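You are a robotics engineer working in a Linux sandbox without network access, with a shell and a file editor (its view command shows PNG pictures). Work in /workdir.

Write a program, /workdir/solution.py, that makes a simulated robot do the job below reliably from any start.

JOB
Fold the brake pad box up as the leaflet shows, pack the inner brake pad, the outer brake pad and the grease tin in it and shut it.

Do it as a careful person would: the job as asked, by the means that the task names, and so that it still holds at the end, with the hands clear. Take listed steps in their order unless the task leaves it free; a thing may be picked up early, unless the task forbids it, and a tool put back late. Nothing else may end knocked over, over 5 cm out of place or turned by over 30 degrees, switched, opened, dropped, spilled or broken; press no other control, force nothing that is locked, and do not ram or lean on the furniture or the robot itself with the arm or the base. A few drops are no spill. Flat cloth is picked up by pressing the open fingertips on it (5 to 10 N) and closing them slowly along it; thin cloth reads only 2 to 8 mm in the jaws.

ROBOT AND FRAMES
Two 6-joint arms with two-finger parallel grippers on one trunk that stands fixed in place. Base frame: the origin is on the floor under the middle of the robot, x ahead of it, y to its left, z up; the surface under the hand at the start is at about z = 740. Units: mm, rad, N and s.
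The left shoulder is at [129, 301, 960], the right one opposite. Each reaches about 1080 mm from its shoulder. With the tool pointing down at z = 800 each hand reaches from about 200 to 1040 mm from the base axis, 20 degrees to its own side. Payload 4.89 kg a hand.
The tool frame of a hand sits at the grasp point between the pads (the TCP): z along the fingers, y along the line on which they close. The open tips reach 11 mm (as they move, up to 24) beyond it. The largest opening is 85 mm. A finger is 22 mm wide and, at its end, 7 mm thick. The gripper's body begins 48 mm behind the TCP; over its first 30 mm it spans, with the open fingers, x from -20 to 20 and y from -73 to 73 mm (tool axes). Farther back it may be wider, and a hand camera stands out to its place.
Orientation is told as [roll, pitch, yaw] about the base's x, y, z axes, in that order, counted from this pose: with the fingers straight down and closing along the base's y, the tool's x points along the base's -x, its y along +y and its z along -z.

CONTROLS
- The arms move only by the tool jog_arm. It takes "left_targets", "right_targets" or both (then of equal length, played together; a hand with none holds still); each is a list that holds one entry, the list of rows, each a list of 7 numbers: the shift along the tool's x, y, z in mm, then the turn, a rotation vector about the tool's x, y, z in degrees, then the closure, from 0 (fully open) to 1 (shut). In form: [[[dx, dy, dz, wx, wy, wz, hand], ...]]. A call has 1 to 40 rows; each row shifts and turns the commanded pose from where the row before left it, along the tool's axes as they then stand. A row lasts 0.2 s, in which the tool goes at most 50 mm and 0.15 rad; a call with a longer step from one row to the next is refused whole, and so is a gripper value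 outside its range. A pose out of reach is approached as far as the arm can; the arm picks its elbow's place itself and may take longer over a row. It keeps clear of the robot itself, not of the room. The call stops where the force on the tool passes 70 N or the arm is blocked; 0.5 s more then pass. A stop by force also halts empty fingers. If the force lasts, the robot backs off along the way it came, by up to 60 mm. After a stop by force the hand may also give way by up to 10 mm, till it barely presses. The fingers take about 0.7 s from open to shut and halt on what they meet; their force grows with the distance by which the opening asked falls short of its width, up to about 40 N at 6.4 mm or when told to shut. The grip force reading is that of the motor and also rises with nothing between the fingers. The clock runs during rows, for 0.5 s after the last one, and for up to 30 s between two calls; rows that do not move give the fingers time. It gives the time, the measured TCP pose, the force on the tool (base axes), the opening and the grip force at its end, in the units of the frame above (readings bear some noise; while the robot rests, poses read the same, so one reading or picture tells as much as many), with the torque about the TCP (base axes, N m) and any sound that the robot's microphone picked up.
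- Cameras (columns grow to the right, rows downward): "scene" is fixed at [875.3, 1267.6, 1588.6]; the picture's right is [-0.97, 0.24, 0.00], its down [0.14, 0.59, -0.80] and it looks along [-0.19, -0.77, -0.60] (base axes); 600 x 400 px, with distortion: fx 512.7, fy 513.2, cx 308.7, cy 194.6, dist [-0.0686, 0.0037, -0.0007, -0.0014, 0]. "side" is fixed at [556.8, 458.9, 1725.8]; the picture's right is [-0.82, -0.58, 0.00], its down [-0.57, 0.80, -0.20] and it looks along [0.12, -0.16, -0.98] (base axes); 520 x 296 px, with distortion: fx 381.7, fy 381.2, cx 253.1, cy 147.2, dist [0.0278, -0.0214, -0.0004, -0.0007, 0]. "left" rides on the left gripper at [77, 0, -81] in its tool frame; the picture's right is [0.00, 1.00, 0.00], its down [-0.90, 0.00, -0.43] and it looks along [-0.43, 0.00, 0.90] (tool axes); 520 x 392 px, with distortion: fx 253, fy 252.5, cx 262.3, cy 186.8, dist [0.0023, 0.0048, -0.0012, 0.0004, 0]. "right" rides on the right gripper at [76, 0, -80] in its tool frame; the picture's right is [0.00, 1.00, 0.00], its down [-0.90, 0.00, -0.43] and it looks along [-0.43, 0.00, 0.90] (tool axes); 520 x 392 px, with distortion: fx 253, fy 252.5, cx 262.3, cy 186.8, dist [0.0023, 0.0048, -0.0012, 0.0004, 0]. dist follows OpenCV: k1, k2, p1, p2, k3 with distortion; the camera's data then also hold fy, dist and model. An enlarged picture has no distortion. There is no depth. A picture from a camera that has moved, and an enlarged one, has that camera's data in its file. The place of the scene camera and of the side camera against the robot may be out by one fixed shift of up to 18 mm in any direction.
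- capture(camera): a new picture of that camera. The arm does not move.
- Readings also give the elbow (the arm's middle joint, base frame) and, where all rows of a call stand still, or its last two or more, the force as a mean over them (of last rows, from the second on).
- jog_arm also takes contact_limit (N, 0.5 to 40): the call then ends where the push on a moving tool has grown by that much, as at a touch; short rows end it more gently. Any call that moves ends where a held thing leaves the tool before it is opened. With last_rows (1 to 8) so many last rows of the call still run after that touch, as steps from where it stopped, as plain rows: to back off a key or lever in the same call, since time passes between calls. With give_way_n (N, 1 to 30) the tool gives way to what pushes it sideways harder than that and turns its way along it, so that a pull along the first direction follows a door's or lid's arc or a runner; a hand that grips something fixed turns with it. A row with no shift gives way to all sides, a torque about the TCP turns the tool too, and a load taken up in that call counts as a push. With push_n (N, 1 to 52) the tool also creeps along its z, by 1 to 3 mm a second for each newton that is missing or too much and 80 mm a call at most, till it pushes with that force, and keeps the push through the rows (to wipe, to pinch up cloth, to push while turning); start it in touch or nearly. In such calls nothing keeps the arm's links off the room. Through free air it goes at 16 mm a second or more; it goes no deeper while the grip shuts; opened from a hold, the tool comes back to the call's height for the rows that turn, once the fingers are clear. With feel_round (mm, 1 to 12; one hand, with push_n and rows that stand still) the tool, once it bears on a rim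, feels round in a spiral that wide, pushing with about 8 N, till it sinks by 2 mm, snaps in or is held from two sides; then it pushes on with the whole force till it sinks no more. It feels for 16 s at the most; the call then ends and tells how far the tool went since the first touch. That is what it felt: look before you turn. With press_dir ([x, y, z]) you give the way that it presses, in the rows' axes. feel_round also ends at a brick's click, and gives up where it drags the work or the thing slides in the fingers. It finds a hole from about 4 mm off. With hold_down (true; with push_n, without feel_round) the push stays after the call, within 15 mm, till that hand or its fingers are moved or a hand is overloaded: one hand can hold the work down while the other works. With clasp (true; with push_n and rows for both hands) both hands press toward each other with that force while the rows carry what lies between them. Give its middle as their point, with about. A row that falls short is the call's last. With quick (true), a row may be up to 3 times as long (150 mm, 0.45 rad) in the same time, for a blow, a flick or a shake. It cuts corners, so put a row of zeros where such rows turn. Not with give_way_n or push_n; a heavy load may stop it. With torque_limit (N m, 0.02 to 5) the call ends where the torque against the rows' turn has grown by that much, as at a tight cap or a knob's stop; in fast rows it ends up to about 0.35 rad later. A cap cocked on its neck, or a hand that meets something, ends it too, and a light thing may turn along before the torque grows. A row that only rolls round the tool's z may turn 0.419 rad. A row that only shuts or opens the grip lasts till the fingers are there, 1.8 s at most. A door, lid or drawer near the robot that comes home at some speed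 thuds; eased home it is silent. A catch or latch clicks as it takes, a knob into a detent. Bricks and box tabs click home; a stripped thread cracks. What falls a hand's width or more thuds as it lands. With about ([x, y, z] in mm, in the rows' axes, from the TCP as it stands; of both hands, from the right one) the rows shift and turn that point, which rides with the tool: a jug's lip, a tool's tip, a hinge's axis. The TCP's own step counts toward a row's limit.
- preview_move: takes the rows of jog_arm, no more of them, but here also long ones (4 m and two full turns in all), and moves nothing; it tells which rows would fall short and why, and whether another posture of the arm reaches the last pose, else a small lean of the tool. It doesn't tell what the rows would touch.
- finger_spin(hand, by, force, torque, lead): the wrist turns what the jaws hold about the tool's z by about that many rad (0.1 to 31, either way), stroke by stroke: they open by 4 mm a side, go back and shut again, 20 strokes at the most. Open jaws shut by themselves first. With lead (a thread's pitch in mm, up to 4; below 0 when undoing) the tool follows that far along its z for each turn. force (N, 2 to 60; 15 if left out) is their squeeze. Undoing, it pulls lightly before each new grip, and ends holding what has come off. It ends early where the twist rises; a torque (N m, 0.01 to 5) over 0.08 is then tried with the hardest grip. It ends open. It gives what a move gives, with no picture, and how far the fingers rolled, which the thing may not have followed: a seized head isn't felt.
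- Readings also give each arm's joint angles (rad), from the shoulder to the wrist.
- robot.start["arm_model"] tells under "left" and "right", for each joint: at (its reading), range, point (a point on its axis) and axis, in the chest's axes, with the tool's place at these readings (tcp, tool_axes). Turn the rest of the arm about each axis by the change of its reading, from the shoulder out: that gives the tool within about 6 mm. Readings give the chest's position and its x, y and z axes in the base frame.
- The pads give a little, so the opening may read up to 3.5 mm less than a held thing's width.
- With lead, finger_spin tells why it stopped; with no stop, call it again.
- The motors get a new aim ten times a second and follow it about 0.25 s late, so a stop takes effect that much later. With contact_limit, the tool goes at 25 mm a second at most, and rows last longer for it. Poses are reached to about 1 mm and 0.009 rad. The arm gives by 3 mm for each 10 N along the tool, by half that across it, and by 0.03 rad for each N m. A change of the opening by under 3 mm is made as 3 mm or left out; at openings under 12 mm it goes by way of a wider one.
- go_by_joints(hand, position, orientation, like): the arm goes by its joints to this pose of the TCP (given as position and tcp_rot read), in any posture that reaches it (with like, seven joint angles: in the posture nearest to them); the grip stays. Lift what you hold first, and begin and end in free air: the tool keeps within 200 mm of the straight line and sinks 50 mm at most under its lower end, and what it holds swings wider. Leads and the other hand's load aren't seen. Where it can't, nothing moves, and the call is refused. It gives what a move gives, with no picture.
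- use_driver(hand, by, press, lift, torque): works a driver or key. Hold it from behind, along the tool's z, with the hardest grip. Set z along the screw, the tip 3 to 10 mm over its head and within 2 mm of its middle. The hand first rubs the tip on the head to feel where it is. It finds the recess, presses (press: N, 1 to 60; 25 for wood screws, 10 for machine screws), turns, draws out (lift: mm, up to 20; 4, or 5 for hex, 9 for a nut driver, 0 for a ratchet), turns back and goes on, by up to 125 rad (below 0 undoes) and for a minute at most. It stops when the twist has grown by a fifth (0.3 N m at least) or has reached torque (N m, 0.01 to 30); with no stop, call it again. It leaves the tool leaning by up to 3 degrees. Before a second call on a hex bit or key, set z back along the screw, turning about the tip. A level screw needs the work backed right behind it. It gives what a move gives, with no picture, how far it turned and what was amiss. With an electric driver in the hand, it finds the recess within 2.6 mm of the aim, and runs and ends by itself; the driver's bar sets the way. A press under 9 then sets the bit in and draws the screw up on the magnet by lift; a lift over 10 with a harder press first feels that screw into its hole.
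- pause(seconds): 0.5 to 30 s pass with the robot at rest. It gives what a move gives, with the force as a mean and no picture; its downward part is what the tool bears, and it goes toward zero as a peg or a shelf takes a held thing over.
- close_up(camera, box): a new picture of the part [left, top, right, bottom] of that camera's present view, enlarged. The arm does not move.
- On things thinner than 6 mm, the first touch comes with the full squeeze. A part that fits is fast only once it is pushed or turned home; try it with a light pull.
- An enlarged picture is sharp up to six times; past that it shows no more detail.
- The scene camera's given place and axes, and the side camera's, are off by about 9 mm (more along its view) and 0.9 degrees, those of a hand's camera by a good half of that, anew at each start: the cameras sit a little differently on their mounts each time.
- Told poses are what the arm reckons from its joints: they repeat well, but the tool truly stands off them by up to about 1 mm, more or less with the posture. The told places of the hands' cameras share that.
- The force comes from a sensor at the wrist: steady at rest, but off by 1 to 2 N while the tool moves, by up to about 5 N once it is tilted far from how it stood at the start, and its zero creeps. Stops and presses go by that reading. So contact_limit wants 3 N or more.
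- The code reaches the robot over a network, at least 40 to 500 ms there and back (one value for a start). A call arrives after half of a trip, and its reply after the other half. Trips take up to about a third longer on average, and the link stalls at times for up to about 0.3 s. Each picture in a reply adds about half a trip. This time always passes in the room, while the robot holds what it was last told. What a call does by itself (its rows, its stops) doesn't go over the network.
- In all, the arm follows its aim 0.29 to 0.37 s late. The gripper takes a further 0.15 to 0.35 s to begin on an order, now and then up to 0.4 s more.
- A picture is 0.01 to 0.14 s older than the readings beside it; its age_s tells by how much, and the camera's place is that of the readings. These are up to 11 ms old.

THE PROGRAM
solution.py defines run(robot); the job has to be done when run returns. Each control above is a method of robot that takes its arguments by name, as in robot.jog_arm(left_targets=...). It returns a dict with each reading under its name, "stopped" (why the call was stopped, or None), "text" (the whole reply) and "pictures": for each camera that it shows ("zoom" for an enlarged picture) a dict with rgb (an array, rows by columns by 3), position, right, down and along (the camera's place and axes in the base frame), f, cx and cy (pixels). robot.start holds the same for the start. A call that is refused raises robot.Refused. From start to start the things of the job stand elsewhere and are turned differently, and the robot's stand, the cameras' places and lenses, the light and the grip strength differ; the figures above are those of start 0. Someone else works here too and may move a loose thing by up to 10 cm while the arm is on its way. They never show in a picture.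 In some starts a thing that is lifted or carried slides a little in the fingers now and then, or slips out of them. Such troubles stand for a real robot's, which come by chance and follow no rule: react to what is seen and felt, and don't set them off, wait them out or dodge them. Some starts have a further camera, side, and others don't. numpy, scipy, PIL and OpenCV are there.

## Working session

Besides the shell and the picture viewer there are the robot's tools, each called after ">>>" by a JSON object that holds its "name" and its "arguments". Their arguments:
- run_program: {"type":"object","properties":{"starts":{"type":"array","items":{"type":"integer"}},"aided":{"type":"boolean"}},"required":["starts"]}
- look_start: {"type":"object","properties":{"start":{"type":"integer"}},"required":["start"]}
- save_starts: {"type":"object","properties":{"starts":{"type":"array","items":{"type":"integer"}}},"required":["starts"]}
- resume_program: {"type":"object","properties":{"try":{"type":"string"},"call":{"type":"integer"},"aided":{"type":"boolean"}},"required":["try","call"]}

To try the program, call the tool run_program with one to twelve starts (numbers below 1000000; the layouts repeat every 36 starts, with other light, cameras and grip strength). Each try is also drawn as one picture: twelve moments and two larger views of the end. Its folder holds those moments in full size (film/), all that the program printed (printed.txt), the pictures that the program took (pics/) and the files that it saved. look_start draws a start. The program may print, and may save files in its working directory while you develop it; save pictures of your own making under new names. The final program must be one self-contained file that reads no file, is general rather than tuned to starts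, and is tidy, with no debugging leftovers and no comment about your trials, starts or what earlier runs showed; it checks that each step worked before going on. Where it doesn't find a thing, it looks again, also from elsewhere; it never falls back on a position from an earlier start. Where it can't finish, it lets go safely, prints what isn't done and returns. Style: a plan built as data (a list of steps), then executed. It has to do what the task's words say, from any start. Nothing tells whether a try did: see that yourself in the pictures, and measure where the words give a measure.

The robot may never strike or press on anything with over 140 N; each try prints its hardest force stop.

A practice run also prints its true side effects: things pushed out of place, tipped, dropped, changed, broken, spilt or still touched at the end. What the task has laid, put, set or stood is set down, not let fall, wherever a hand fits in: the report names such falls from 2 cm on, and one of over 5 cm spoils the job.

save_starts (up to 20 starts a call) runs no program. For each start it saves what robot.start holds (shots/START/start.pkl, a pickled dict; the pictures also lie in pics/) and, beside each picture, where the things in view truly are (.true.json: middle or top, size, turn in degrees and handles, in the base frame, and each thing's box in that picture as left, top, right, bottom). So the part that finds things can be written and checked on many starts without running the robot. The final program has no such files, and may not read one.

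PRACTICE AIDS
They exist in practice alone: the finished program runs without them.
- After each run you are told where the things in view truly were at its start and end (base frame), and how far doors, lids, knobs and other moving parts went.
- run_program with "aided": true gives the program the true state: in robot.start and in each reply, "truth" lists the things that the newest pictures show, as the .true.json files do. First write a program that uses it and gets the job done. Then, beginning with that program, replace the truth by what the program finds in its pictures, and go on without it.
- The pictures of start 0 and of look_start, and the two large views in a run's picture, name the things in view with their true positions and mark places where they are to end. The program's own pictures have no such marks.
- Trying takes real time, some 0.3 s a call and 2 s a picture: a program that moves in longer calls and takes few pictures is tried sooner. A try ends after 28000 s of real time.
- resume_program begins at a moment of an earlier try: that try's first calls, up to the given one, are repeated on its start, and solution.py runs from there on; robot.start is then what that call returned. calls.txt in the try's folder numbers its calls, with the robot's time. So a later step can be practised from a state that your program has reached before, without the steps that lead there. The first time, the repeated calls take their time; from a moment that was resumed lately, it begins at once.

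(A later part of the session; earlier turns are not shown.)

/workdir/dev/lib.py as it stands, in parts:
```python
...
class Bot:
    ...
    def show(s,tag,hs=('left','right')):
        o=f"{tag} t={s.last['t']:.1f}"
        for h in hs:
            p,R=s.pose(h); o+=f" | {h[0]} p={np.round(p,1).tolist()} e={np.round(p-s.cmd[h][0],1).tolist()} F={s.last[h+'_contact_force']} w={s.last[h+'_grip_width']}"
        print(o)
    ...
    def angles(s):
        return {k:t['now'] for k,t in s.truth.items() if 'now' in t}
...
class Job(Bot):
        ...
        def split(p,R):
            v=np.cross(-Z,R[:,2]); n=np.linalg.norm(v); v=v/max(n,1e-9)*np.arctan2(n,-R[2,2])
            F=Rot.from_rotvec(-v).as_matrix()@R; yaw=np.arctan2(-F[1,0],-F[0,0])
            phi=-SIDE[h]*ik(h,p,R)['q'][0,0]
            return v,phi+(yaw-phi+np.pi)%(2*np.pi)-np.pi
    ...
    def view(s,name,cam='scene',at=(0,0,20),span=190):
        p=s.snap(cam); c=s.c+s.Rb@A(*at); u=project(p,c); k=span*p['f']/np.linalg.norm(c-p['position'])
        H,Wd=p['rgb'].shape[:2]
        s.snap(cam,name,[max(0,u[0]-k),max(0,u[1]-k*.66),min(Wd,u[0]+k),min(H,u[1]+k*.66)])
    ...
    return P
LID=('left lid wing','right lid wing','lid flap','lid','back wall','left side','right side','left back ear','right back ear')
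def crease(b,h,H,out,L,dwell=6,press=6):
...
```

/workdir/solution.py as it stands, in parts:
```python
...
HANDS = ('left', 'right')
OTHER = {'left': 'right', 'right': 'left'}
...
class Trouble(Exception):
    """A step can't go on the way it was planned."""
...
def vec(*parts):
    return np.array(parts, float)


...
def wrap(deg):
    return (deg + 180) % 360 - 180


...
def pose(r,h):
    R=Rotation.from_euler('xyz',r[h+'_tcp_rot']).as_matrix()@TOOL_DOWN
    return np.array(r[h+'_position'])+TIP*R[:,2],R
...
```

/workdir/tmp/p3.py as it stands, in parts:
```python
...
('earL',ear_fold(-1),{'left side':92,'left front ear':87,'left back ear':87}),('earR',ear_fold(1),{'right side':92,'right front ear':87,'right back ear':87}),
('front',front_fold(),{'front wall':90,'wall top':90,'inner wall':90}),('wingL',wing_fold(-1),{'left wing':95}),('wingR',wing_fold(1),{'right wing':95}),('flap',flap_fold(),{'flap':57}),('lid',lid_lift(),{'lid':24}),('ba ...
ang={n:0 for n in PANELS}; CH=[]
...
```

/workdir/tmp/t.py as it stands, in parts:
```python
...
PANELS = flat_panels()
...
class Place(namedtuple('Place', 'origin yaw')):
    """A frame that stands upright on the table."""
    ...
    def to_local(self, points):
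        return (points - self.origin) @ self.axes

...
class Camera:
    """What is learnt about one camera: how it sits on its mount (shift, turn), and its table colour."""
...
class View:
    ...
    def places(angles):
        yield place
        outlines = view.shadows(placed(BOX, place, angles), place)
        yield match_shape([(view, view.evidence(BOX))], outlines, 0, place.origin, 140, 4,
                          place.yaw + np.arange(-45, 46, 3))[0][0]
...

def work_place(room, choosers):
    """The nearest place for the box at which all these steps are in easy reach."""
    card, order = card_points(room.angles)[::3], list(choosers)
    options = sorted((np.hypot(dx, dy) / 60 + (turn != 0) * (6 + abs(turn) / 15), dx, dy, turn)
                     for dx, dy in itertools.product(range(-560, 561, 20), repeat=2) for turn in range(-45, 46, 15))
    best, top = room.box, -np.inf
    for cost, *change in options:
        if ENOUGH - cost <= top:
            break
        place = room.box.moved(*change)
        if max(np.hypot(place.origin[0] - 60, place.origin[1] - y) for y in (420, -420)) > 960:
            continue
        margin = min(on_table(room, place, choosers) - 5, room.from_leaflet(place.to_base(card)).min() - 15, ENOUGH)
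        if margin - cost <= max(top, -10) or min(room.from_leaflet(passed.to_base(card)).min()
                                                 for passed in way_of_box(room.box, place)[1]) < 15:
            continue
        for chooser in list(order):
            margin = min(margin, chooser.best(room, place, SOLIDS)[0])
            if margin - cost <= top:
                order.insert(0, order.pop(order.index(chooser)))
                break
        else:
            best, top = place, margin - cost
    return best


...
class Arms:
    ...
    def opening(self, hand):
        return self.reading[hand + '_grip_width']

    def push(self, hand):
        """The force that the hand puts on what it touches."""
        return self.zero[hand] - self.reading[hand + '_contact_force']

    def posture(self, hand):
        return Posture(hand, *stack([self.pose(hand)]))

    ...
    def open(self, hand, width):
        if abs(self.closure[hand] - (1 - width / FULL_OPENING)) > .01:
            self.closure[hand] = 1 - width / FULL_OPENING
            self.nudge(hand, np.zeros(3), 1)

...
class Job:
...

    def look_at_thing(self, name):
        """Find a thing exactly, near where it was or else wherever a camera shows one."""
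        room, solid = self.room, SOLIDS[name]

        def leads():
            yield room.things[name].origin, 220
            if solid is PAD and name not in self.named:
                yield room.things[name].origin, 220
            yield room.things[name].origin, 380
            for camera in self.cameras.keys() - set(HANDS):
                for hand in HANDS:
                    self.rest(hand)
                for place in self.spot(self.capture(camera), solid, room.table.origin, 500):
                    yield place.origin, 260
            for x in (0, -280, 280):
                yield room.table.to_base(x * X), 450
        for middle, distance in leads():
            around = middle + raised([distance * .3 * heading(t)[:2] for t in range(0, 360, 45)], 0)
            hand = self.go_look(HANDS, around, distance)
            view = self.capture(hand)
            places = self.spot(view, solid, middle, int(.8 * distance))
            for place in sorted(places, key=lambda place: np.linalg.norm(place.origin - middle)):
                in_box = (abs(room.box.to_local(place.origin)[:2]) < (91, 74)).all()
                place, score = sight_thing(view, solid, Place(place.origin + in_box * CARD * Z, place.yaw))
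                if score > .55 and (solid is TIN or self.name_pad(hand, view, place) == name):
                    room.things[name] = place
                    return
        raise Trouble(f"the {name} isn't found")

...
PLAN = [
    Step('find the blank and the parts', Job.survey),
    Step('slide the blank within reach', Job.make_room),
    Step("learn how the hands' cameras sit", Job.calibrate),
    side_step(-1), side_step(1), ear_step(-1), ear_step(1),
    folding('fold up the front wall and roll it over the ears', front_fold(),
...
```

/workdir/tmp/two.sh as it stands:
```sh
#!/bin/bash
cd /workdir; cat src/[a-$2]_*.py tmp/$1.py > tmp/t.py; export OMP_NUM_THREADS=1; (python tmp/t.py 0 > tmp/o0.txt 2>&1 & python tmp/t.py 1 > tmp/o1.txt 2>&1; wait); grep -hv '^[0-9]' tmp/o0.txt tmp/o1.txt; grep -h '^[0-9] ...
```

```bash
cd /workdir; cat src/c_see.py
```

```text
# ---------------------------------------------------------------- pictures

def sample(image, uv):
    """Image values at pixel places of any shape; 0 off the picture."""
    flat = uv.reshape(-1, 2).astype(np.float32)
    rows = np.resize(flat, (len(flat) // 1024 + 1, 1024, 2))
    values = cv2.remap(image.astype(np.float32, copy=False), rows, None, cv2.INTER_LINEAR)
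    return values.ravel()[:len(flat)].reshape(uv.shape[:-1])


class Camera:
    """What is learnt about one camera: how it sits on its mount (shift, turn), and its table colour."""

    def __init__(self, shift, turn):
        self.error, self.spread = np.zeros(6), np.repeat([shift, turn], 3)
        self.table_colour = None


class View:
    """A picture with its camera. warmth is 0 on the table, about 0.4 on greys and 0.75 on card."""

    def __init__(self, picture, camera, arms):
        self.picture, self.camera = picture, camera
        self.told_axes = np.column_stack([picture['right'], picture['down'], picture['along']])
        self.seen = np.ones(picture['rgb'].shape[:2], np.float32)
        for balls in arms:
            self.hide(balls)
        log = np.log(cv2.GaussianBlur(picture['rgb'].astype(np.float32) + 4, (0, 0), .7))
        cool = cv2.blur(log[..., 0] - log[..., 2], (5, 5))
        shown = (self.seen > 0) & (log[..., 1] > np.percentile(log[..., 1], 75) - 1)
        colour = np.median(log[shown & (cool < np.percentile(cool[shown], 4) + .17)], 0)
        if camera.table_colour is None or colour[0] - colour[2] < camera.table_colour[0] - camera.table_colour[2] + .12:
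            camera.table_colour = colour
        log -= camera.table_colour
        self.warmth = log[..., 0] - log[..., 2]
        self.green = log[..., 1] - (log[..., 0] + log[..., 2]) / 2
        self.light = log.mean(2)
        self.table = (self.warmth < .22) & (self.light > -1.3)

    @property
    def position(self):
        return self.picture['position'] + self.told_axes @ self.camera.error[:3]

    def local(self, points):
        return (points - self.position) @ (self.told_axes @ spin(self.camera.error[3:]))

    def hide(self, balls):
        for ball, local, radius in zip(balls, self.local(balls), RADII):
            if local[2] > max(60, radius + 20) and np.hypot(*local[:2]) < 1.5 * local[2]:
                size = self.picture['f'] * (radius + 4) * np.linalg.norm(local) / local[2] ** 2
                cv2.circle(self.seen, tuple(int(u) for u in self.project(ball)), int(size), 0, -1)

    def project(self, points):
        """Pixel places of points; those behind or far beside the camera land off the picture."""
        p, local = self.picture, self.local(points)
        depth = np.maximum(local[..., 2], 1e-3)
        x, y = np.clip(local[..., 0] / depth, -4, 4), np.clip(local[..., 1] / depth, -4, 4)
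        k1, k2, p1, p2, k3 = p['dist'] if p.get('dist') is not None else np.zeros(5)
        r2 = np.minimum(x * x + y * y, 2)
        gain = 1 + r2 * (k1 + r2 * (k2 + r2 * k3))
        x, y = x * gain + 2 * p1 * x * y + p2 * (r2 + 2 * x * x), y * gain + p1 * (r2 + 2 * y * y) + 2 * p2 * x * y
        return np.stack([p['f'] * x + p['cx'], p.get('fy', p['f']) * y + p['cy']], -1)

    def mask(self, slabs, grow=0):
        """The pixels that convex slabs cover, each given by its corners."""
        mask = np.zeros(self.seen.shape, np.uint8)
        for corners in slabs:
            cv2.fillConvexPoly(mask, cv2.convexHull(np.round(self.project(corners) * 8).astype(np.int32)), 1, shift=3)
        return cv2.dilate(mask, np.ones((2 * grow + 1,) * 2, np.uint8)) if grow else mask

    def evidence(self, solid):
        """+1 where the picture has the solid's colour, -1 on what it may lie on, else 0."""
        card = (self.warmth > .57) & (self.warmth < .95) & (self.light > -1.4)
        if solid is BOX:
            return (card * 1. - self.table) * self.seen
        if solid is PAD:
            like = (self.warmth > .2) & (self.warmth < .57) & (self.light < -.15)
        else:
            like = (self.warmth > .9) | (self.warmth > .4) & (self.light > .25) & (self.green < .035)
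        return np.where(like, 1., -1. * (card | self.table)) * self.seen

    def shadows(self, slabs, place):
        """The outlines that slabs cover on the level of a place, in its frame."""
        rays = [corners - self.position for corners in slabs]
        feet = [self.position + ray * (place.origin[2] - self.position[2]) / ray[:, 2:] for ray in rays]
        return [cv2.convexHull(place.to_local(points)[:, :2].astype(np.float32))[:, 0] for points in feet]


def match_shape(layers, outlines, height, middle, half, cell, yaws, count=1, ring=30):
    """The places near middle where flat outlines best cover evidence, as (place, score up to 1).

    layers are pairs of a view and an image that is +1 on the thing and -1 around it.
    """
    n = round((max(np.linalg.norm(outline, axis=1).max() for outline in outlines) + ring) / cell) + 1
    steps = cell * np.arange(-(half // cell) - n, half // cell + n + 1)
    grid = middle + raised(np.stack(np.meshgrid(steps, steps), -1), 0)
    found = np.clip(sum(sample(image, view.project(grid + height * Z)) for view, image in layers), -1, 1)
    brush = cv2.getStructuringElement(cv2.MORPH_ELLIPSE, (2 * round(ring / cell) + 1,) * 2)
    scores = []
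    for yaw in yaws:
        shape = np.zeros((2 * n + 1,) * 2, np.uint8)
        for outline in outlines:
            corners = Place(np.zeros(3), yaw).to_base(raised(outline, 0))[:, :2] / cell + n
            cv2.fillPoly(shape, [np.round(corners * 16).astype(np.int32)], 1, shift=4)
        around = cv2.dilate(shape, brush) - shape
        template = (shape / shape.sum() - around / around.sum()).astype(np.float32) / 2
        scores.append(cv2.matchTemplate(found, template, cv2.TM_CCORR))
    which, best, matches = np.argmax(scores, 0), np.max(scores, 0), []
    for _ in range(count):
        _, score, _, (col, row) = cv2.minMaxLoc(best)
        matches.append((Place(grid[row + n, col + n], float(yaws[which[row, col]])), score))
        cv2.circle(best, (col, row), round(42 / cell), -1, -1)
    return matches


def outline_edges(view, place, angles, reach):
    """Where the box's outline against the table lies in the view, up to reach pixels off.

    Gives which rim points were found, on which face, with their normals and pixel places,
    and how many should have been found.
    """
    uv = view.project(np.concatenate(placed(RIMS, place, angles)))
    along = uv[:, 2] - uv[:, 0]
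    normal = along[:, ::-1] * (1, -1) / (np.linalg.norm(along, axis=1, keepdims=True) + 1e-9)
    index, normal = np.tile(np.arange(len(uv)), 2), np.concatenate([normal, -normal])
    face = np.argmax((uv[index, :2] * normal[:, None]).sum(-1), 1)
    steps = np.arange(-reach - 3, reach + 3.1, .5)
    lines = uv[index, face][:, None] + steps[:, None] * normal[:, None]
    covered = sample(view.mask(placed(BOX, place, angles)), lines[:, (steps >= 2) & (steps <= 4)])
    keep = (covered.max(1) < .5) & (sample(view.seen, lines[:, abs(steps) <= 3]).min(1) > .99)
    keep &= np.tile(np.linalg.norm(along, axis=1) > .3 * np.median(np.linalg.norm(along, axis=1)), 2)
    index, face, normal, lines = index[keep], face[keep], normal[keep], lines[keep]
    warmth, rows = sample(view.warmth, lines), np.arange(len(lines))
    table = sample(view.table * view.seen, lines) > .5
    due = table[:, 2 * reach + 12] | (sample(view.evidence(BOX), lines[:, 2 * reach + 12]) > .5)
    drop = (warmth[:, 4:-8] - warmth[:, 8:-4]) * (warmth[:, :-12] > .55) * table[:, 12:]
    at = np.argmax(drop, 1)
    window = warmth[rows[:, None], at[:, None] + np.arange(13)]
    share = (window - window[:, -1:]) / np.maximum(window[:, :1] - window[:, -1:], .1)
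    pixels = lines[rows, at] + normal * (np.clip(share, 0, 1).sum(1, keepdims=True) - .5) / 2
    found = drop[rows, at] > .14
    return index[found], face[found], normal[found], pixels[found], (due | found).sum()


Sighting = namedtuple('Sighting', 'place angles share')


def fit_outline(views, place, angles, loose=(), cameras=(), reaches=(12, 5, 3)):
    """Fit the place, the loose creases and the cameras' errors to the outline in the views."""
    spread = np.concatenate([[60, 60, 30], np.full(len(loose), 4.)] + [camera.spread / 2 for camera in cameras])
    x = np.concatenate([np.zeros(3 + len(loose))] + [camera.error for camera in cameras])

    def state(x):
        for i, camera in enumerate(cameras):
            camera.error = x[3 + len(loose) + 6 * i:][:6]
        return place.moved(*x[:3]), {**angles, **{name: angles[name] + d for name, d in zip(loose, x[3:])}}

    def misfit(x):
        points = np.concatenate(placed(RIMS, *state(x)))
        return np.concatenate([((view.project(points[index, face]) - pixels) * normal).sum(1)
                               for view, (index, face, normal, pixels, _) in zip(views, edges)] + [x / spread])

    for reach in reaches:
        edges = [outline_edges(view, *state(x), reach) for view in views]
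        x = least_squares(misfit, x, loss='soft_l1', f_scale=reach / 8, x_scale=spread, ftol=1e-4, max_nfev=15).x
    close = abs(misfit(x)[:-len(x)]) < 1.5
    return Sighting(*state(x), close.sum() / max(sum(edge[-1] for edge in edges), 60))


def guess_angles(view, place, expected, loose):
    """Crease angles at which the box best covers what looks like card; unseen ones stay as expected."""
    evidence, angles = view.evidence(BOX), dict(expected)
    doubt = 1.5 * (view.picture['f'] / np.linalg.norm(view.position - place.origin)) ** 2

    def score(name, angle):
        covered = view.mask(placed(BOX, place, {**angles, name: angle}))
        return evidence[covered > 0].sum() - doubt * (abs(angle - expected[name]) + 60 * (angle != expected[name]))
    for name in loose:
        tried = range(-60 if 'ear' in name else 0, 121, 10)
        angles[name] = max([expected[name], *tried], key=lambda angle: score(name, angle))
    return angles


def sight_box(view, place, guesses, loose):
    """The box near this place, starting from each guess of its crease angles."""
    def places(angles):
        yield place
        outlines = view.shadows(placed(BOX, place, angles), place)
        yield match_shape([(view, view.evidence(BOX))], outlines, 0, place.origin, 140, 4,
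                          place.yaw + np.arange(-45, 46, 3))[0][0]
    best = Sighting(place, guesses[0], 0)
    for angles in guesses:
        for start in places(angles):
            rough = fit_outline([view], start, angles, reaches=(12, 5)).place
            found = fit_outline([view], rough, guess_angles(view, rough, angles, loose), loose, reaches=(7, 4, 3))
            best = max(best, found, key=lambda sighting: sighting.share)
            if best.share > .85:
                return best
    return best


def find_blank(views):
    return match_shape([(view, view.evidence(BOX) - .5 * view.seen * (view.warmth < .55)) for view in views],
                       [panel.outline for panel in PANELS.values()], CARD, vec(700, 100, TABLE_Z), 560, 8,
                       range(0, 360, 4))[0]


TABLE_HALF = vec(465, 352)


def find_table(views, blank):
    layers = [(view, np.where(view.table & (view.light > -.7), 1., -.5) * view.seen
               * (1 - view.mask(placed(BOX, blank, FLAT), 2))) for view in views]
    outline = TABLE_HALF * np.array([(-1, -1), (1, -1), (1, 1), (-1, 1)])
    rough = match_shape(layers, [outline], 0, blank.origin, 400, 12, range(0, 180, 3), ring=48)[0][0]
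    return match_shape(layers, [outline], 0, rough.origin, 40, 4, rough.yaw + np.arange(-3, 3.1, .5))[0]


LEAFLET_HALF, LEAFLET_HEIGHT, LEAFLET_RIDGE, LEAFLET_DEPTH = 210, 265, 134, 193
LEAFLET_CORNERS = np.array([(x, y, z) for x in (-LEAFLET_HALF, LEAFLET_HALF)
                            for y, z in ((0, 0), (LEAFLET_RIDGE, LEAFLET_HEIGHT), (LEAFLET_DEPTH, 0))], float)


def find_leaflet(view, table):
    """The standing leaflet, a bright grey-white sheet; its frame has y from its foot to the back."""
    white = np.where((view.warmth > .2) & (view.warmth < .6), np.clip(view.light, -.2, 1), -.2)
    slope, tall = unit(vec(0, LEAFLET_RIDGE, LEAFLET_HEIGHT)), np.hypot(LEAFLET_RIDGE, LEAFLET_HEIGHT)
    points, along = rim(both_halves([(LEAFLET_HALF, 0), (LEAFLET_HALF, tall)]), 45)
    inward = along[:, ::-1] * (-1, 1)

    def scores(places, band, blur):
        image = cv2.GaussianBlur((white * view.seen).astype(np.float32), (0, 0), blur)
        weight = cv2.GaussianBlur(view.seen, (0, 0), blur)
        local = np.stack([(points + k * band * inward) @ np.array([X, slope]) for k in (1, -1)])
        uv = view.project(np.array([place.to_base(local) for place in places]))
        seen = sample(weight, uv)
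        value = sample(image, uv) / np.maximum(seen, .3)
        return (np.clip(value[:, 0] - value[:, 1], -.3, .3) * (seen.min(1) > .3)).mean(1)

    places = [Place(table.to_base(vec(x, y, 0)), table.yaw + turn)
              for x, y in itertools.product(*[np.arange(-half, half, 25) for half in TABLE_HALF])
              for turn in (0, 90, 180, 270)]
    places = [place for place in places if place.to_local(view.position)[1] < 0]
    best = places[np.argmax(scores(places, 28, 4))]
    for step, band, blur in ((10, 16, 2.5), (4, 9, 1.2)):
        places = [best.moved(i * step, j * step, k * step / 4) for i, j, k in itertools.product(range(-3, 4), repeat=3)]
        found = scores(places, band, blur)
        best = places[np.argmax(found)]
    return best, found.max()


def spot_things(view, solid, middle, half, ignored):
    """Rough places of pads or tins within half of middle; ignored are slabs that hold none."""
    evidence = view.evidence(solid) * (1 - view.mask(ignored, 2))
    outlines = [corners[:len(corners) // 2, :2] for corners in solid.values()]
    matches = match_shape([(view, evidence)], outlines, THING_HEIGHT * .6, middle, half, 3,
                          range(0, 180, 10) if solid is PAD else [0], count=4, ring=18)
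    return [place for place, score in matches if score > .58]


def sight_thing(view, solid, place):
    """The exact place of a pad or tin that is within about 15 mm of this one, and its score."""
    layers = [(view, view.evidence(solid))]
    for half, turns in ((18, np.arange(-16, 17, 4)), (4, np.arange(-4, 4.1, 1))):
        outlines = view.shadows(placed(solid, place), place)
        place, score = match_shape(layers, outlines, 0, place.origin, half, 1,
                                   place.yaw + (turns if solid is PAD else np.zeros(1)), ring=7)[0]
    return place, score


def inked(image):
    """The lettering in an image, cropped to its extent and brought to one size and contrast."""
    word = cv2.morphologyEx((image > .45).astype(np.uint8), cv2.MORPH_CLOSE, np.ones((5, 15), np.uint8))
    stats = cv2.connectedComponentsWithStats(word)[2][1:]
    if not len(stats):
        return np.zeros((16, 80))
    x, y, width, height, _ = stats[np.argmax(stats[:, 4])]
    ink = cv2.GaussianBlur(cv2.resize(image[y:y + height, x:x + width].astype(np.float32), (80, 16)), (0, 0), 1.2)
    return (ink - ink.mean()) / (ink.std() + 1e-6)


def read_label(view, place):
    """Which pad this is, by the word on its lining, and by how much that word fits better."""
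    grid = raised(np.stack(np.meshgrid(np.arange(-38, 38, .25), np.arange(15, -15, -.25)), -1), THING_HEIGHT)
    face = sample(view.picture['rgb'].mean(2), view.project(place.to_base(grid)))
    ground = np.median(face)
    ink = inked((face - ground) / max(np.percentile(face, 99) - ground, 1))
    fits = {}
    for name in (INNER, OUTER):
        letters = [cv2.putText(np.zeros((70, 70), np.uint8), letter, (8, 58), cv2.FONT_HERSHEY_SIMPLEX, 2, 1, 9)
                   for letter in name[:5].upper()]
        word = inked(np.hstack([np.pad(letter[:, letter.any(0)], ((0, 0), (3, 3))) for letter in letters]))
        fits[name] = max((ink * word).mean(), (ink[::-1, ::-1] * word).mean())
    return max(fits, key=fits.get), abs(fits[INNER] - fits[OUTER])
```

```bash
cd /workdir; df -h . | tail -1; grep -n "truth\|def " dev/lib.py | head -80; ls runs | tail -5; ls runs/048*; head -5 runs/048*/calls.txt; python -c "
import json;d=json.load(open('shots/23/pics/000_scene.true.json'));print(type(d));print(json.dumps(d)[:2500])"
```

```text
/dev/vda        252G  2.2G   80G   3% /
4:def A(*a): return np.array(a,float)
5:def unit(v): v=np.asarray(v,float); return v/np.linalg.norm(v)
6:def rot(axis,deg): return Rot.from_rotvec(unit(axis)*np.radians(deg)).as_matrix()
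8:def frame(z,y):
11:    def __init__(s,robot):
12:        s.r=robot; s.last=robot.start; s.cmd={}; s.grip={}; s.truth={}; s.n=0
22:    def take(s,r):
24:        for t in r.get('truth') or []: s.truth[t['name'].replace('brake pad box ','')]=t
26:    def pose(s,h):
28:    def force(s,h): return np.array(s.last[h+'_contact_force'],float)
29:    def rows(s,h,pts):
34:    def line(s,h,way,step=40,turn=7.5):
45:    def play(s,paths,**kw):
61:    def go(s,h,*way,step=40,turn=7.5,**kw):
63:    def both(s,lw,rw,step=40,turn=7.5,**kw):
65:    def show(s,tag,hs=('left','right')):
70:    def snap(s,cam,name=None,box=None):
76:    def angles(s):
77:        return {k:t['now'] for k,t in s.truth.items() if 'now' in t}
78:def project(p,P):
85:def reach(w): return 11+np.sqrt(57.5**2-(37-(85.2-w)/2)**2)-44
86:def G(w): return float(np.clip(1-w/85.2,0,1))
87:def ang(b,*names,cams=('side','scene')):
88:    b.truth={}
90:    a=b.angles(); t=b.truth.get('brake pad box',{})
93:def ik(hand,p,R):
112:    def locate(s,cams=('side','scene'),quiet=False):
113:        s.truth={}
115:        T=s.truth; t=T['brake pad box']; c=A(*t['centre'][:2]); y=np.radians(t['yaw'])
125:    def at(s,tip,R,w=0):
127:    def tip(s,h):
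129:    def log(s,tag,*hs):
131:    def travel(s,h,pose,zsafe=860):
134:        def split(p,R):
143:    def park(s,h):
145:    def hold(s,h,tip,R,depth=15,w=0):
147:    def view(s,name,cam='scene',at=(0,0,20),span=190):
151:def down(xdir,lean=None,deg=0):
154:def sc(t): return np.sin(np.radians(t)),np.cos(np.radians(t))
155:def lift(b,h,H,out,L,R,pre=8,top=50,half=11):
164:def push(b,h,H,out,L,R,t0,t1,r=33,half=11):
165:    def P(t):
171:def ear(b,h,s,e,al=74,top=160):
174:    def P(be,up=0):
181:def lift(b,h,H,out,L,R,pre=8,top=50,half=11):
189:def fa(b,names=('front wall','wall top','inner wall','left side','right side','left front ear','right front ear')):
192:def chain(phi,th,r):
197:def ear(b,h,s,e,al=88,top=160,t0=-80):
200:    def P(be,up=0):
207:def sides(b):
225:def upright(b):
230:def front(b):
239:def other(b): print([l for l in b.last['text'].split('\n') if not l.startswith(('left','right','chest','t:'))])
241:def ear(b,h,s,e,top=160,t0=-85,z=7,r=35):
243:    def P(be,up=0):
253:def front(b,pre=7):
264:def lift2(b,h,H,out,L,R,pre=7,end=2.5,top=45,half=11):
273:def front(b,pre=7,end=2.5):
287:def front(b,pre=7,end=2.5):
305:def front(b,pre=7,end=2.5):
317:def home(b):
323:def crease(b,h,H,out,L,dwell=6,press=6):
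330:def comp(h,p,R,at=24,kp=(2000,2000,2000,500,500,500)):
334:def setforce(b,h,F,n=2):
337:def hold(b,h,tip,R,F):
340:def unhold(b,h):
342:def crease(b,h,H,out,L,dwell=6,press=6):
349:def item(b,n):
350:    b.truth={}; b.snap('scene'); b.snap('side'); t=b.truth[n]; print('   ',n,t['centre'],t['yaw'],t['tilt']); return A(*t['centre']),t['yaw']
351:def tcp(tip,R,w): return (tip-R[:,2]*reach(w),R,G(w))
352:def pack(b,h,n,spot,close,xdir):
362:def raise_lid(b,h='right'):
369:def corner(b,y,z,lean,x=0):
371:def backstop(b,h):
374:def swing(b,h,s,a1=60,b0=0):
378:    def P(a,w,back=0):
384:def shut(b,h):
386:    def C(H,r,t,lean): s_,c_=sc(t); return corner(b,*(H+r*A(c_,s_)+1.5*A(s_,-c_)),lean)
393:def arc(b,H,r,t,lean): s_,c_=sc(t); return corner(b,*(A(*H)+r*A(c_,s_)+1.5*A(s_,-c_)),lean)
394:def raise_lid(b,h='right'):
045_start23
046_start23
047_start23
048_start23
049_start23
calls.txt
cmdlog.pkl
film
film.png
forces.pkl
pics
printed.txt
solution.py
v2.pkl
v2.png
1 0.2 s capture
2 0.6 s capture
3 2.9 s jog_arm
4 7.8 s jog_arm
5 10.1 s jog_arm
<class 'dict'>
{"time_s": 0.0, "things": [{"name": "brake pad box", "centre": [624.0, -117.0, 741.0], "size": [183.0, 148.0, 3.0], "yaw": 91.0, "tilt": 0, "foot_top_z": [740.0, 743.0], "box": [313, 182, 428, 265]}, {"name": "inner brake pad", "centre": [1053.0, -308.0, 749.0], "size": [108.0, 45.0, 18.0], "yaw": -116.0, "tilt": 0, "foot_top_z": [740.0, 758.0], "box": [128, 300, 165, 353]}, {"name": "brake pad box inside", "top": [622.0, -117.0, 743.0], "size": [156.0, 111.0], "yaw": 91.0}, {"name": "outer brake pad", "centre": [889.0, -267.0, 749.0], "size": [108.0, 45.0, 18.0], "yaw": -6.0, "tilt": 0, "foot_top_z": [740.0, 758.0], "box": [201, 252, 250, 295]}, {"name": "grease tin", "centre": [752.0, -313.0, 749.0], "size": [46.0, 46.0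, 18.0], "yaw": -32.0, "tilt": 0, "foot_top_z": [740.0, 758.0], "box": [243, 205, 266, 227]}, {"name": "box leaflet", "centre": [718.0, -519.0, 873.0], "size": [420.0, 193.0, 265.0], "yaw": -178.0, "tilt": 0, "foot_top_z": [740.0, 1005.0], "box": [61, 23, 283, 251]}, {"name": "brake pad box right back ear", "centre": [527.0, -6.0, 741.0], "handles": [[509.0, -10.0, 741.0]], "moves": "turns", "axis": [-0.02, 1.0, 0.0], "pivot": [552.0, -4.0, 741.0], "now": 0.0, "shut_open": [90.0, 0.0], "box": [429, 202, 452, 225]}, {"name": "brake pad box right side", "centre": [622.0, -4.0, 741.0], "moves": "turns", "axis": [1.0, 0.02, 0.0], "pivot": [623.0, -26.0, 741.0], "now": 0.0, "shut_open": [90.0, 0.0], "box": [395, 217, 447, 274]}, {"name": "brake pad box right lid wing", "centre": [433.0, -17.0, 741.0], "handles": [[424.0, -6.0, 741.0]], "moves": "turns", "axis": [1.0, 0.02, 0.0], "pivot": [436.0, -33.0, 741.0], "now": 0.0, "shut_open": [90.0, 0.0], "box": [436, 167, 472, 202]}, {"name": "brake pad box back wall", "centre": [528.0, -119.0, 741.0], "moves": "turns", "axis": [-0.02, 1.0, 0.0], "pivot": [550.0, -118.0, 741.0], "now": -0.0, "shut_open": [90.0, 0.0], "box": [351, 171, 437, 215]}, {"name": "brake pad box right front ear", "centre": [720.0, -3.0, 741.0], "handles": [[741.0, -6.0, 741.0]], "moves": "turns", "axis": [0.02, -1.0, 0.0], "pivot": [693.0, -2.0, 741.0], "now": -0.0, "shut_open": [90.0, 0.0], "box": [382, 264, 415, 292]}, {"name": "brake pad box lid", "centre": [438.0, -120.0, 741.0], "moves": "turns", "axis": [-0.02, 1.0, 0.0], "pivot": [507.0, -119.0, 741.0], "now": 0.0, "shut_open": [90.0, 0.0], "box": [362, 139, 461, 202]}, {"name": "brake pad box front wall", "centre": [720.0, -116.0, 741.0], "moves": "turns", "axis": [0.0
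```

```bash
cd /workdir; cat > src/z_dev.py <<'EOF'


# ================================================================ DEV HOOK
import pickle as _pk, time as _time, traceback as _tb, base64 as _b64
np.set_printoptions(suppress=True, precision=1, linewidth=200)
_RESUME = None
_STOP = None
#@@
_N = {'left lid wing': 'left wing', 'right lid wing': 'right wing', 'lid flap': 'flap'}
class _Rob:
    def __init__(s, robot):
        s.r = robot; s.start = robot.start; s.Refused = robot.Refused; s.n = 0; s.t = robot.start['t']; s.truth = {}; s.f = open('log.txt', 'w'); s.caps = 0
        s.note(robot.start)
    def log(s, *a): print(f'[{s.n} {s.t:.0f}]', *a, file=s.f, flush=True)
    def note(s, r):
        s.t = r.get('t', s.t); s.fresh = set()
        for t in r.get('truth') or []:
            k = t['name'].replace('brake pad box ', ''); k = _N.get(k, k); s.truth[k] = t; s.fresh.add(k)
        if r.get('stopped'): s.log('STOPPED', r['stopped'])
        for l in r.get('text', '').split('\n'):
            if 'sound' in l.lower() or 'heard' in l.lower(): s.log('SOUND', l)
    def __getattr__(s, name):
        def call(**kw):
            try: r = getattr(s.r, name)(**kw)
            except s.Refused as e: s.n += 1; s.log('REFUSED', e); raise
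            s.n += 1; s.note(r); return r
        return call
def _pl(p): return None if p is None else (p.origin.tolist(), float(p.yaw))
def _lp(p): return None if p is None else Place(np.array(p[0]), p[1])
def _state(j):
    r = j.room
    return dict(box=_pl(r.box), table=_pl(r.table), leaflet=_pl(r.leaflet), angles={k: float(v) for k, v in r.angles.items()}, things={k: _pl(v) for k, v in r.things.items()},
                cams={k: (c.error.tolist(), None if c.table_colour is None else c.table_colour.tolist()) for k, c in j.cameras.items()}, creased=list(j.creased), named=list(j.named), packed=list(j.packed), done=list(j.done),
                aim={h: (j.arms.aim[h][0].tolist(), j.arms.aim[h][1].tolist()) for h in HANDS}, closure={h: float(v) for h, v in j.arms.closure.items()}, zero={h: v.tolist() for h, v in j.arms.zero.items()}, n=j.robot.n)
def _load(j, d):
    r = j.room; r.box, r.table, r.leaflet = _lp(d['box']), _lp(d['table']), _lp(d['leaflet']); r.angles = d['angles']; r.things = {k: _lp(v) for k, v in d['things'].items()}
    j.cameras = {}
    for k, (e, c) in d['cams'].items():
        j.cameras[k] = Camera(5, .5) if k in HANDS else Camera(12, .9); j.cameras[k].error = np.array(e); j.cameras[k].table_colour = None if c is None else np.array(c, np.float32)
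    j.creased, j.named, j.packed, j.done = d['creased'], set(d['named']), d['packed'], d['done']
    j.arms.aim = {h: (np.array(a), np.array(b)) for h, (a, b) in d['aim'].items()}; j.arms.closure = d['closure']; j.arms.zero = {h: np.array(v) for h, v in d['zero'].items()}; j.robot.n = d['n']
def _truebox(R):
    t = R.truth.get('brake pad box')
    if not t: return None
    return Place(vec(*t['centre'][:2], 740), t['yaw'])
def _cmp(j):
    R, r = j.robot, j.room; t = _truebox(R); s = f'box {r.box.origin[:2]} {r.box.yaw:.1f}'
    if t: s += f' err {t.to_local(r.box.origin)[:2]} {wrap(r.box.yaw - t.yaw):.1f}'
    return s + ' | ' + ' '.join(f"{''.join(w[0] for w in k.split()) if ' ' in k else k}={r.angles[k]:.0f}" + (f"/{R.truth[k]['now']:.0f}" + '?' * (k not in R.fresh) if k in R.truth else '') for k in PANELS
                                if k in j.creased or abs(R.truth.get(k, {}).get('now', 0)) > 3)
def _wrap(cls, name, after=None, before=None):
    old = getattr(cls, name)
    def new(self, *a, **k):
        if before: before(self, *a, **k)
        out = old(self, *a, **k)
        if after: after(self, out, *a, **k)
        return out
    setattr(cls, name, new)
def _cap(j, view, camera):
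    R = j.robot; R.caps += 1; p = dict(view.picture); p['rgb'] = cv2.imencode('.png', p['rgb'])[1].tobytes()
    _pk.dump(dict(picture=p, camera=camera, state=_state(j), balls=[j.arms.posture(h).balls[0] for h in HANDS], truth={k: R.truth[k] for k in R.truth}, fresh=R.fresh, poses={h: j.arms.pose(h) for h in HANDS}), open(f'cap{R.n:03d}.pkl', 'wb'))
_wrap(Job, 'capture', _cap)
_wrap(Job, 'see_box', lambda j, out, *a, **k: j.robot.log(f'see share {_LAST[0].share:.2f} moved {out:.1f}', _cmp(j)))
def _thing(j, out, name):
    p, t = j.room.things[name], j.robot.truth.get(name)
    j.robot.log('thing', name, p.origin, round(p.yaw, 1), *(['err', p.origin[:2] - t['centre'][:2], round((p.yaw - t['yaw'] + 90) % 180 - 90, 1)] if t else []))
_wrap(Job, 'look_at_thing', _thing)
_wrap(Job, 'slide', None, lambda j, c, places, f: j.robot.log('slide', list(c), f, places[0].origin[:2], round(places[0].yaw), '->', places[-1].origin[:2], round(places[-1].yaw)))
_JOB = [None]; _LAST = [None]
def _play(a, out, paths, limit=None):
    j = _JOB[0]; b = j.room.box
    for h in paths:
        tip = a.pose(h)[0]
        if b is not None and tip[2] < 830: j.robot.log('    ', h, len(paths[h]), 'tip', b.to_local(tip), 'aim', b.to_local(a.aim[h][0]), 'push', a.push(h) @ b.axes, 'other', a.push(OTHER[h]) @ b.axes, f'w {a.opening(h):.0f}')
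_wrap(Arms, 'play', _play)
def _logged(name, show):
    old = globals()[name]
    def new(*a, **k):
        t0 = _time.process_time(); out = old(*a, **k); show(out, _time.process_time() - t0, *a); return out
    globals()[name] = new
def _sb(out, dt, *a): _LAST[0] = out; (out.share < .8 or dt > 4) and _JOB[0].robot.log(f'  sight_box share {out.share:.2f} cpu {dt:.1f}')
_logged('sight_box', _sb)
_logged('sight_thing', lambda out, dt, v, s, p: _JOB[0].robot.log(f'  sight_thing {out[0].origin} {out[0].yaw:.1f} score {out[1]:.2f} from {p.origin} {p.yaw:.1f}'))
_logged('read_label', lambda out, dt, *a: _JOB[0].robot.log('  label', out))
_logged('work_place', lambda out, dt, *a: _JOB[0].robot.log('  work_place', out, f'cpu {dt:.1f}'))
_init = Trouble.__init__
def _tr(self, *a):
    _init(self, *a); _JOB[0] and _JOB[0].robot.log('TROUBLE', *a, [f.name for f in _tb.extract_stack()[-7:-1] if f.name != 'new'])
Trouble.__init__ = _tr
_jobinit = Job.__init__
def _ji(self, robot):
    _jobinit(self, robot); _JOB[0] = self
    if _RESUME: _load(self, _RESUME)
Job.__init__ = _ji
_carry = carry_out
class _Stop(Exception): pass
def carry_out(job, step):
    if step.name in job.done:
        job.done.remove(step.name); job.done.sort(key=[s.name for s in PLAN].index); return None
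    i = [s.name for s in PLAN].index(step.name); R = job.robot
    if _STOP is not None and i > _STOP: raise _Stop
    _pk.dump(_state(job), open(f'state{i:02d}.pkl', 'wb')); R.log('=====', i, step.name)
    out = _carry(job, step)
    if i == 0 and job.room.table: R.log('table', job.room.table, 'leaflet', job.room.leaflet, job.room.things, _cmp(job))
    if i == 2: R.log('cams', {h: job.cameras[h].error for h in HANDS}, _cmp(job))
    return out
_run = run
def run(robot):
    R = _Rob(robot)
    try: _run(R)
    except _Stop: pass
    except Exception: R.log(_tb.format_exc()); print(_tb.format_exc()[-900:])
    R.log('END cpu', round(_time.process_time()))
EOF
cat > mk.sh <<'EOF'
#!/bin/bash
# mk.sh final | mk.sh [stop_step] [run_dir step]
cd /workdir
if [ "$1" = final ]; then cat src/[a-g]_*.py > solution.py; exit; fi
python - "$@" <<'PY'
import sys,glob,pickle
s=''.join(open(f).read() for f in sorted(glob.glob('src/[a-g]_*.py')))+open('src/z_dev.py').read()
x=''
if len(sys.argv)>1 and sys.argv[1]!='-': x+=f'_STOP = {sys.argv[1]}\n'
if len(sys.argv)>3:
    d=glob.glob(f'runs/{int(sys.argv[2]):03d}_*')[0]; st=pickle.load(open(f'{d}/state{int(sys.argv[3]):02d}.pkl','rb')); x+=f'_RESUME = {st!r}\n'; print(d,'call',st['n'])
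open('solution.py','w').write(s.replace('#@@\n',x))
PY
python -c "import solution"
EOF
chmod +x mk.sh; ./mk.sh; tmp/two.sh dry g
```

```text
0 tinl:106/0 boxl:141/0 at [563. 210.] 125 m25 | 834s 258c 49p cpu 13
1 boxl:269/0 at [535. 235.] 128 m25 | 821s 252c 45p cpu 13
2 padl:87/0 tinl:121/0 boxl:376/0 at [562.  36.] 106 m25 padl:105/0 | 873s 280c 55p cpu 18
3 boxl:63/0 at [656.  54.] 339 m25 padl:95/0 padl:54/0 | 864s 265c 49p cpu 14
4 boxl:72/0 at [534. 181.] 353 m25 | 813s 250c 45p cpu 11
5 boxl:80/0 at [ 591. -111.] 95 m25 padr:121/0 tinr:30/0 | 884s 269c 49p cpu 14
6 boxl:160/0 at [497. -95.] 279 m25 padr:47/0 | 860s 258c 47p cpu 14
7 padl:30/0 boxl:170/0 at [606. 165.] 132 m25 padl:109/0 padl:21/0 | 870s 273c 53p cpu 17
8 boxl:128/0 at [503. 245.] 138 m25 | 822s 252c 45p cpu 13
9 boxl:40/0 boxlr:0/-15 at [702. -19.] 72 m25 padr:75/0 | 883s 271c 48p cpu 15
10 padr:34/0 tinl:45/0 boxl:179/0 at [ 565. -135.] 92 m25 padr:30/0 | 903s 279c 55p cpu 15
11 tinl:138/0 boxl:272/0 boxlr:0/30 at [517. 261.] 130 m25 | 860s 273c 50p cpu 17
12 boxl:247/0 at [506. -26.] 266 m23 padr:75/0 | 882s 261c 47p cpu 14
13 boxl:181/0 at [ 660. -100.] 54 m25 | 817s 250c 45p cpu 13
14 padl:95/0 boxl:161/0 at [663. 117.] 114 m25 padl:90/0 | 860s 267c 51p cpu 15
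15 boxl:144/0 at [552. 191.] 145 m25 padl:45/0 | 828s 258c 47p cpu 13
16 tinl:117/0 FAIL slide the blank within reach: there is no way to slide the outer brake pad @['make_room', 'clear_away', 'slide_thing', 'thing_slide', 'thing_slide'] | 37s 13c 6p cpu 5
17 boxl:241/0 at [539. 195.] 144 m25 padl:47/0 | 826s 259c 47p cpu 13
18 boxl:184/0 at [549. 189.] 142 m25 | 808s 252c 45p cpu 12
19 boxl:170/0 at [561. 165.] 150 m25 padl:60/0 | 828s 258c 47p cpu 13
20 tinl:75/0 FAIL slide the blank within reach: there is no way to slide the outer brake pad @['make_room', 'clear_away', 'slide_thing', 'thing_slide', 'thing_slide'] | 38s 13c 6p cpu 5
21 tinl:30/0 padl:423/0 boxl:326/0 at [536. 181.] 340 m25 padl:45/0 | 946s 287c 55p cpu 14
22 padr:21/0 boxl:108/0 at [ 642. -109.] 107 m25 | 858s 259c 49p cpu 11
23 boxl:63/0 at [ 558. -141.] 91 m25 padr:225/0 | 868s 263c 47p cpu 15
24 padl:45/0 tinl:109/0 boxl:286/0 at [582.  54.] 108 m25 padl:75/0 | 868s 278c 55p cpu 16
25 tinl:75/0 padl:106/0 boxl:326/0 at [538. 190.] 332 m25 padl:30/0 | 907s 282c 55p cpu 14
26 tinl:75/0 FAIL slide the blank within reach: there is no way to slide the outer brake pad @['make_room', 'clear_away', 'slide_thing', 'thing_slide', 'thing_slide'] | 25s 11c 6p cpu 7
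27 boxl:80/0 boxlr:0/-15 at [679. -42.] 71 m25 padr:54/0 padr:45/0 FAIL pack the grease tin: the right arm has no free way @['<lambda>', 'pack', 'go_look', 'travel'] | 817s 251c 44p cpu 16
28 boxl:82/0 at [676. -51.] 106 m25 | 835s 250c 45p cpu 11
29 boxl:72/0 at [585. 194.] 124 m25 padl:142/0 | 845s 257c 47p cpu 14
30 tinl:30/0 padl:42/0 boxl:333/0 at [517. 132.] 119 m25 | 878s 272c 53p cpu 15
31 boxl:122/0 at [ 591. -138.] 94 m25 | 843s 252c 45p cpu 11
32 tinl:168/0 FAIL slide the blank within reach: there is no way to slide the outer brake pad @['make_room', 'clear_away', 'slide_thing', 'thing_slide', 'thing_slide'] | 28s 12c 6p cpu 6
33 boxl:100/0 at [607. 169.] 125 m25 padl:120/0 | 845s 258c 47p cpu 14
34 tinl:76/0 boxl:233/0 at [597. 122.] 162 m25 | 860s 264c 49p cpu 12
35 tinl:34/0 padl:60/0 boxl:117/0 at [554. 186.] 308 m25 padl:60/0 | 876s 276c 55p cpu 13
```

>>> {"name": "run_program", "arguments": {"starts": [4], "aided": true}}

```text
start 4: the program ran to its end; ended at 361 s after 134 calls; force stops 0; side effects: none; picture: runs/050_start4/film.png
truly, at the start (base frame, mm): brake pad box middle [597.0, 137.0, 741.0], turned -7.0 degrees; inner brake pad middle [951.0, 353.0, 749.0], turned 51.0 degrees; brake pad box inside top [597.0, 138.0, 743.0], turned -7.0 degrees; outer brake pad middle [870.0, 158.0, 749.0], turned 98.0 degrees; grease tin middle [806.0, 88.0, 749.0], turned 138.0 degrees; brake pad box inner wall middle [578.0, -7.0, 741.0], turned to 0.0 degrees (shut 90.0, open 0.0); brake pad box wall top middle [581.0, 17.0, 741.0], turned to -0.0 degrees (shut 90.0, open 0.0); brake pad box front wall middle [585.0, 42.0, 741.0], turned to -0.0 degrees (shut 90.0, open 0.0); brake pad box right front ear middle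 [696.0, 25.0, 741.0], turned to -0.0 degrees (shut 90.0, open 0.0); brake pad box left lid wing middle [519.0, 338.0, 741.0], turned to 0.0 degrees (shut 90.0, open 0.0); brake pad box left front ear middle [472.0, 54.0, 741.0], turned to -0.0 degrees (shut 90.0, open 0.0); brake pad box lid flap middle [632.0, 407.0, 741.0], turned to 0.0 degrees (shut 90.0, open 0.0); brake pad box lid middle [621.0, 321.0, 741.0], turned to 0.0 degrees (shut 90.0, open 0.0); brake pad box right side middle [709.0, 122.0, 741.0], turned to 0.0 degrees (shut 90.0, open 0.0); brake pad box left back ear middle [497.0, 246.0, 741.0], turned to 0.0 degrees (shut 90.0, open 0.0); brake pad box back wall middle [609.0, 232.0, 741.0], turned to -0.0 degrees (shut 90.0, open 0.0)
truly, at the end (base frame, mm): brake pad box middle [540.0, 175.0, 741.0], turned -10.0 degrees; inner brake pad middle [951.0, 353.0, 749.0], turned 51.0 degrees; brake pad box inside top [540.0, 177.0, 743.0], turned -10.0 degrees; outer brake pad middle [870.0, 158.0, 749.0], turned 98.0 degrees; grease tin middle [806.0, 88.0, 749.0], turned 138.0 degrees; brake pad box left lid wing middle [472.0, 380.0, 742.0], turned to 0.0 degrees (shut 90.0, open 0.0); brake pad box left back ear middle [445.0, 289.0, 742.0], turned to 0.2 degrees (shut 90.0, open 0.0); brake pad box lid flap middle [588.0, 443.0, 742.0], turned to -0.0 degrees (shut 90.0, open 0.0); brake pad box lid middle [573.0, 359.0, 742.0], turned to 0.0 degrees (shut 90.0, open 0.0); brake pad box back wall middle [557.0, 270.0, 741.0], turned to 0.0 degrees (shut 90.0, open 0.0); brake pad box left side middle [428.0, 195.0, 742.0], turned to 0.2 degrees (shut 90.0, open 0.0)
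truly, parts that move: brake pad box inner wall turns from 90 (shut) to 0 (open) degrees: 0 at the start, 0 to 0 on the way, -0 at the end; brake pad box wall top turns from 90 (shut) to 0 (open) degrees: -0 at the start, -0 to -0 on the way, -0 at the end; brake pad box front wall turns from 90 (shut) to 0 (open) degrees: -0 at the start, -0 to 0.1 on the way, 0 at the end; brake pad box right front ear turns from 90 (shut) to 0 (open) degrees: -0 at the start, -0 to -0 on the way, 0 at the end; brake pad box left lid wing turns from 90 (shut) to 0 (open) degrees: 0 at the start, 0 to 0 on the way, 0 at the end; brake pad box left front ear turns from 90 (shut) to 0 (open) degrees: -0 at the start, -0 to -0 on the way, 0 at the end; brake pad box lid flap turns from 90 (shut) to 0 (open) degrees: 0 at the start, 0 to 0 on the way, -0 at the end; brake pad box lid turns from 90 (shut) to 0 (open) degrees: 0 at the start, 0 to 0 on the way, 0 at the end
learn how the hands' cameras sit: the box isn't seen where it should be
learn how the hands' cameras sit: the box isn't seen where it should be
learn how the hands' cameras sit: the box isn't seen where it should be
learn how the hands' cameras sit: the box isn't seen where it should be
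learn how the hands' cameras sit: the box isn't seen where it should be
Not done: learn how the hands' cameras sit; fold up the left side; fold up the right side; fold in the left ears; fold in the right ears; fold up the front wall and roll it over the ears; fold the lid's left wing; fold the lid's right wing; fold the lid's flap; crease the lid; raise the back wall; pack the inner brake pad; pack the outer brake pad; pack the grease tin; shut the lid and tuck in its flap
```

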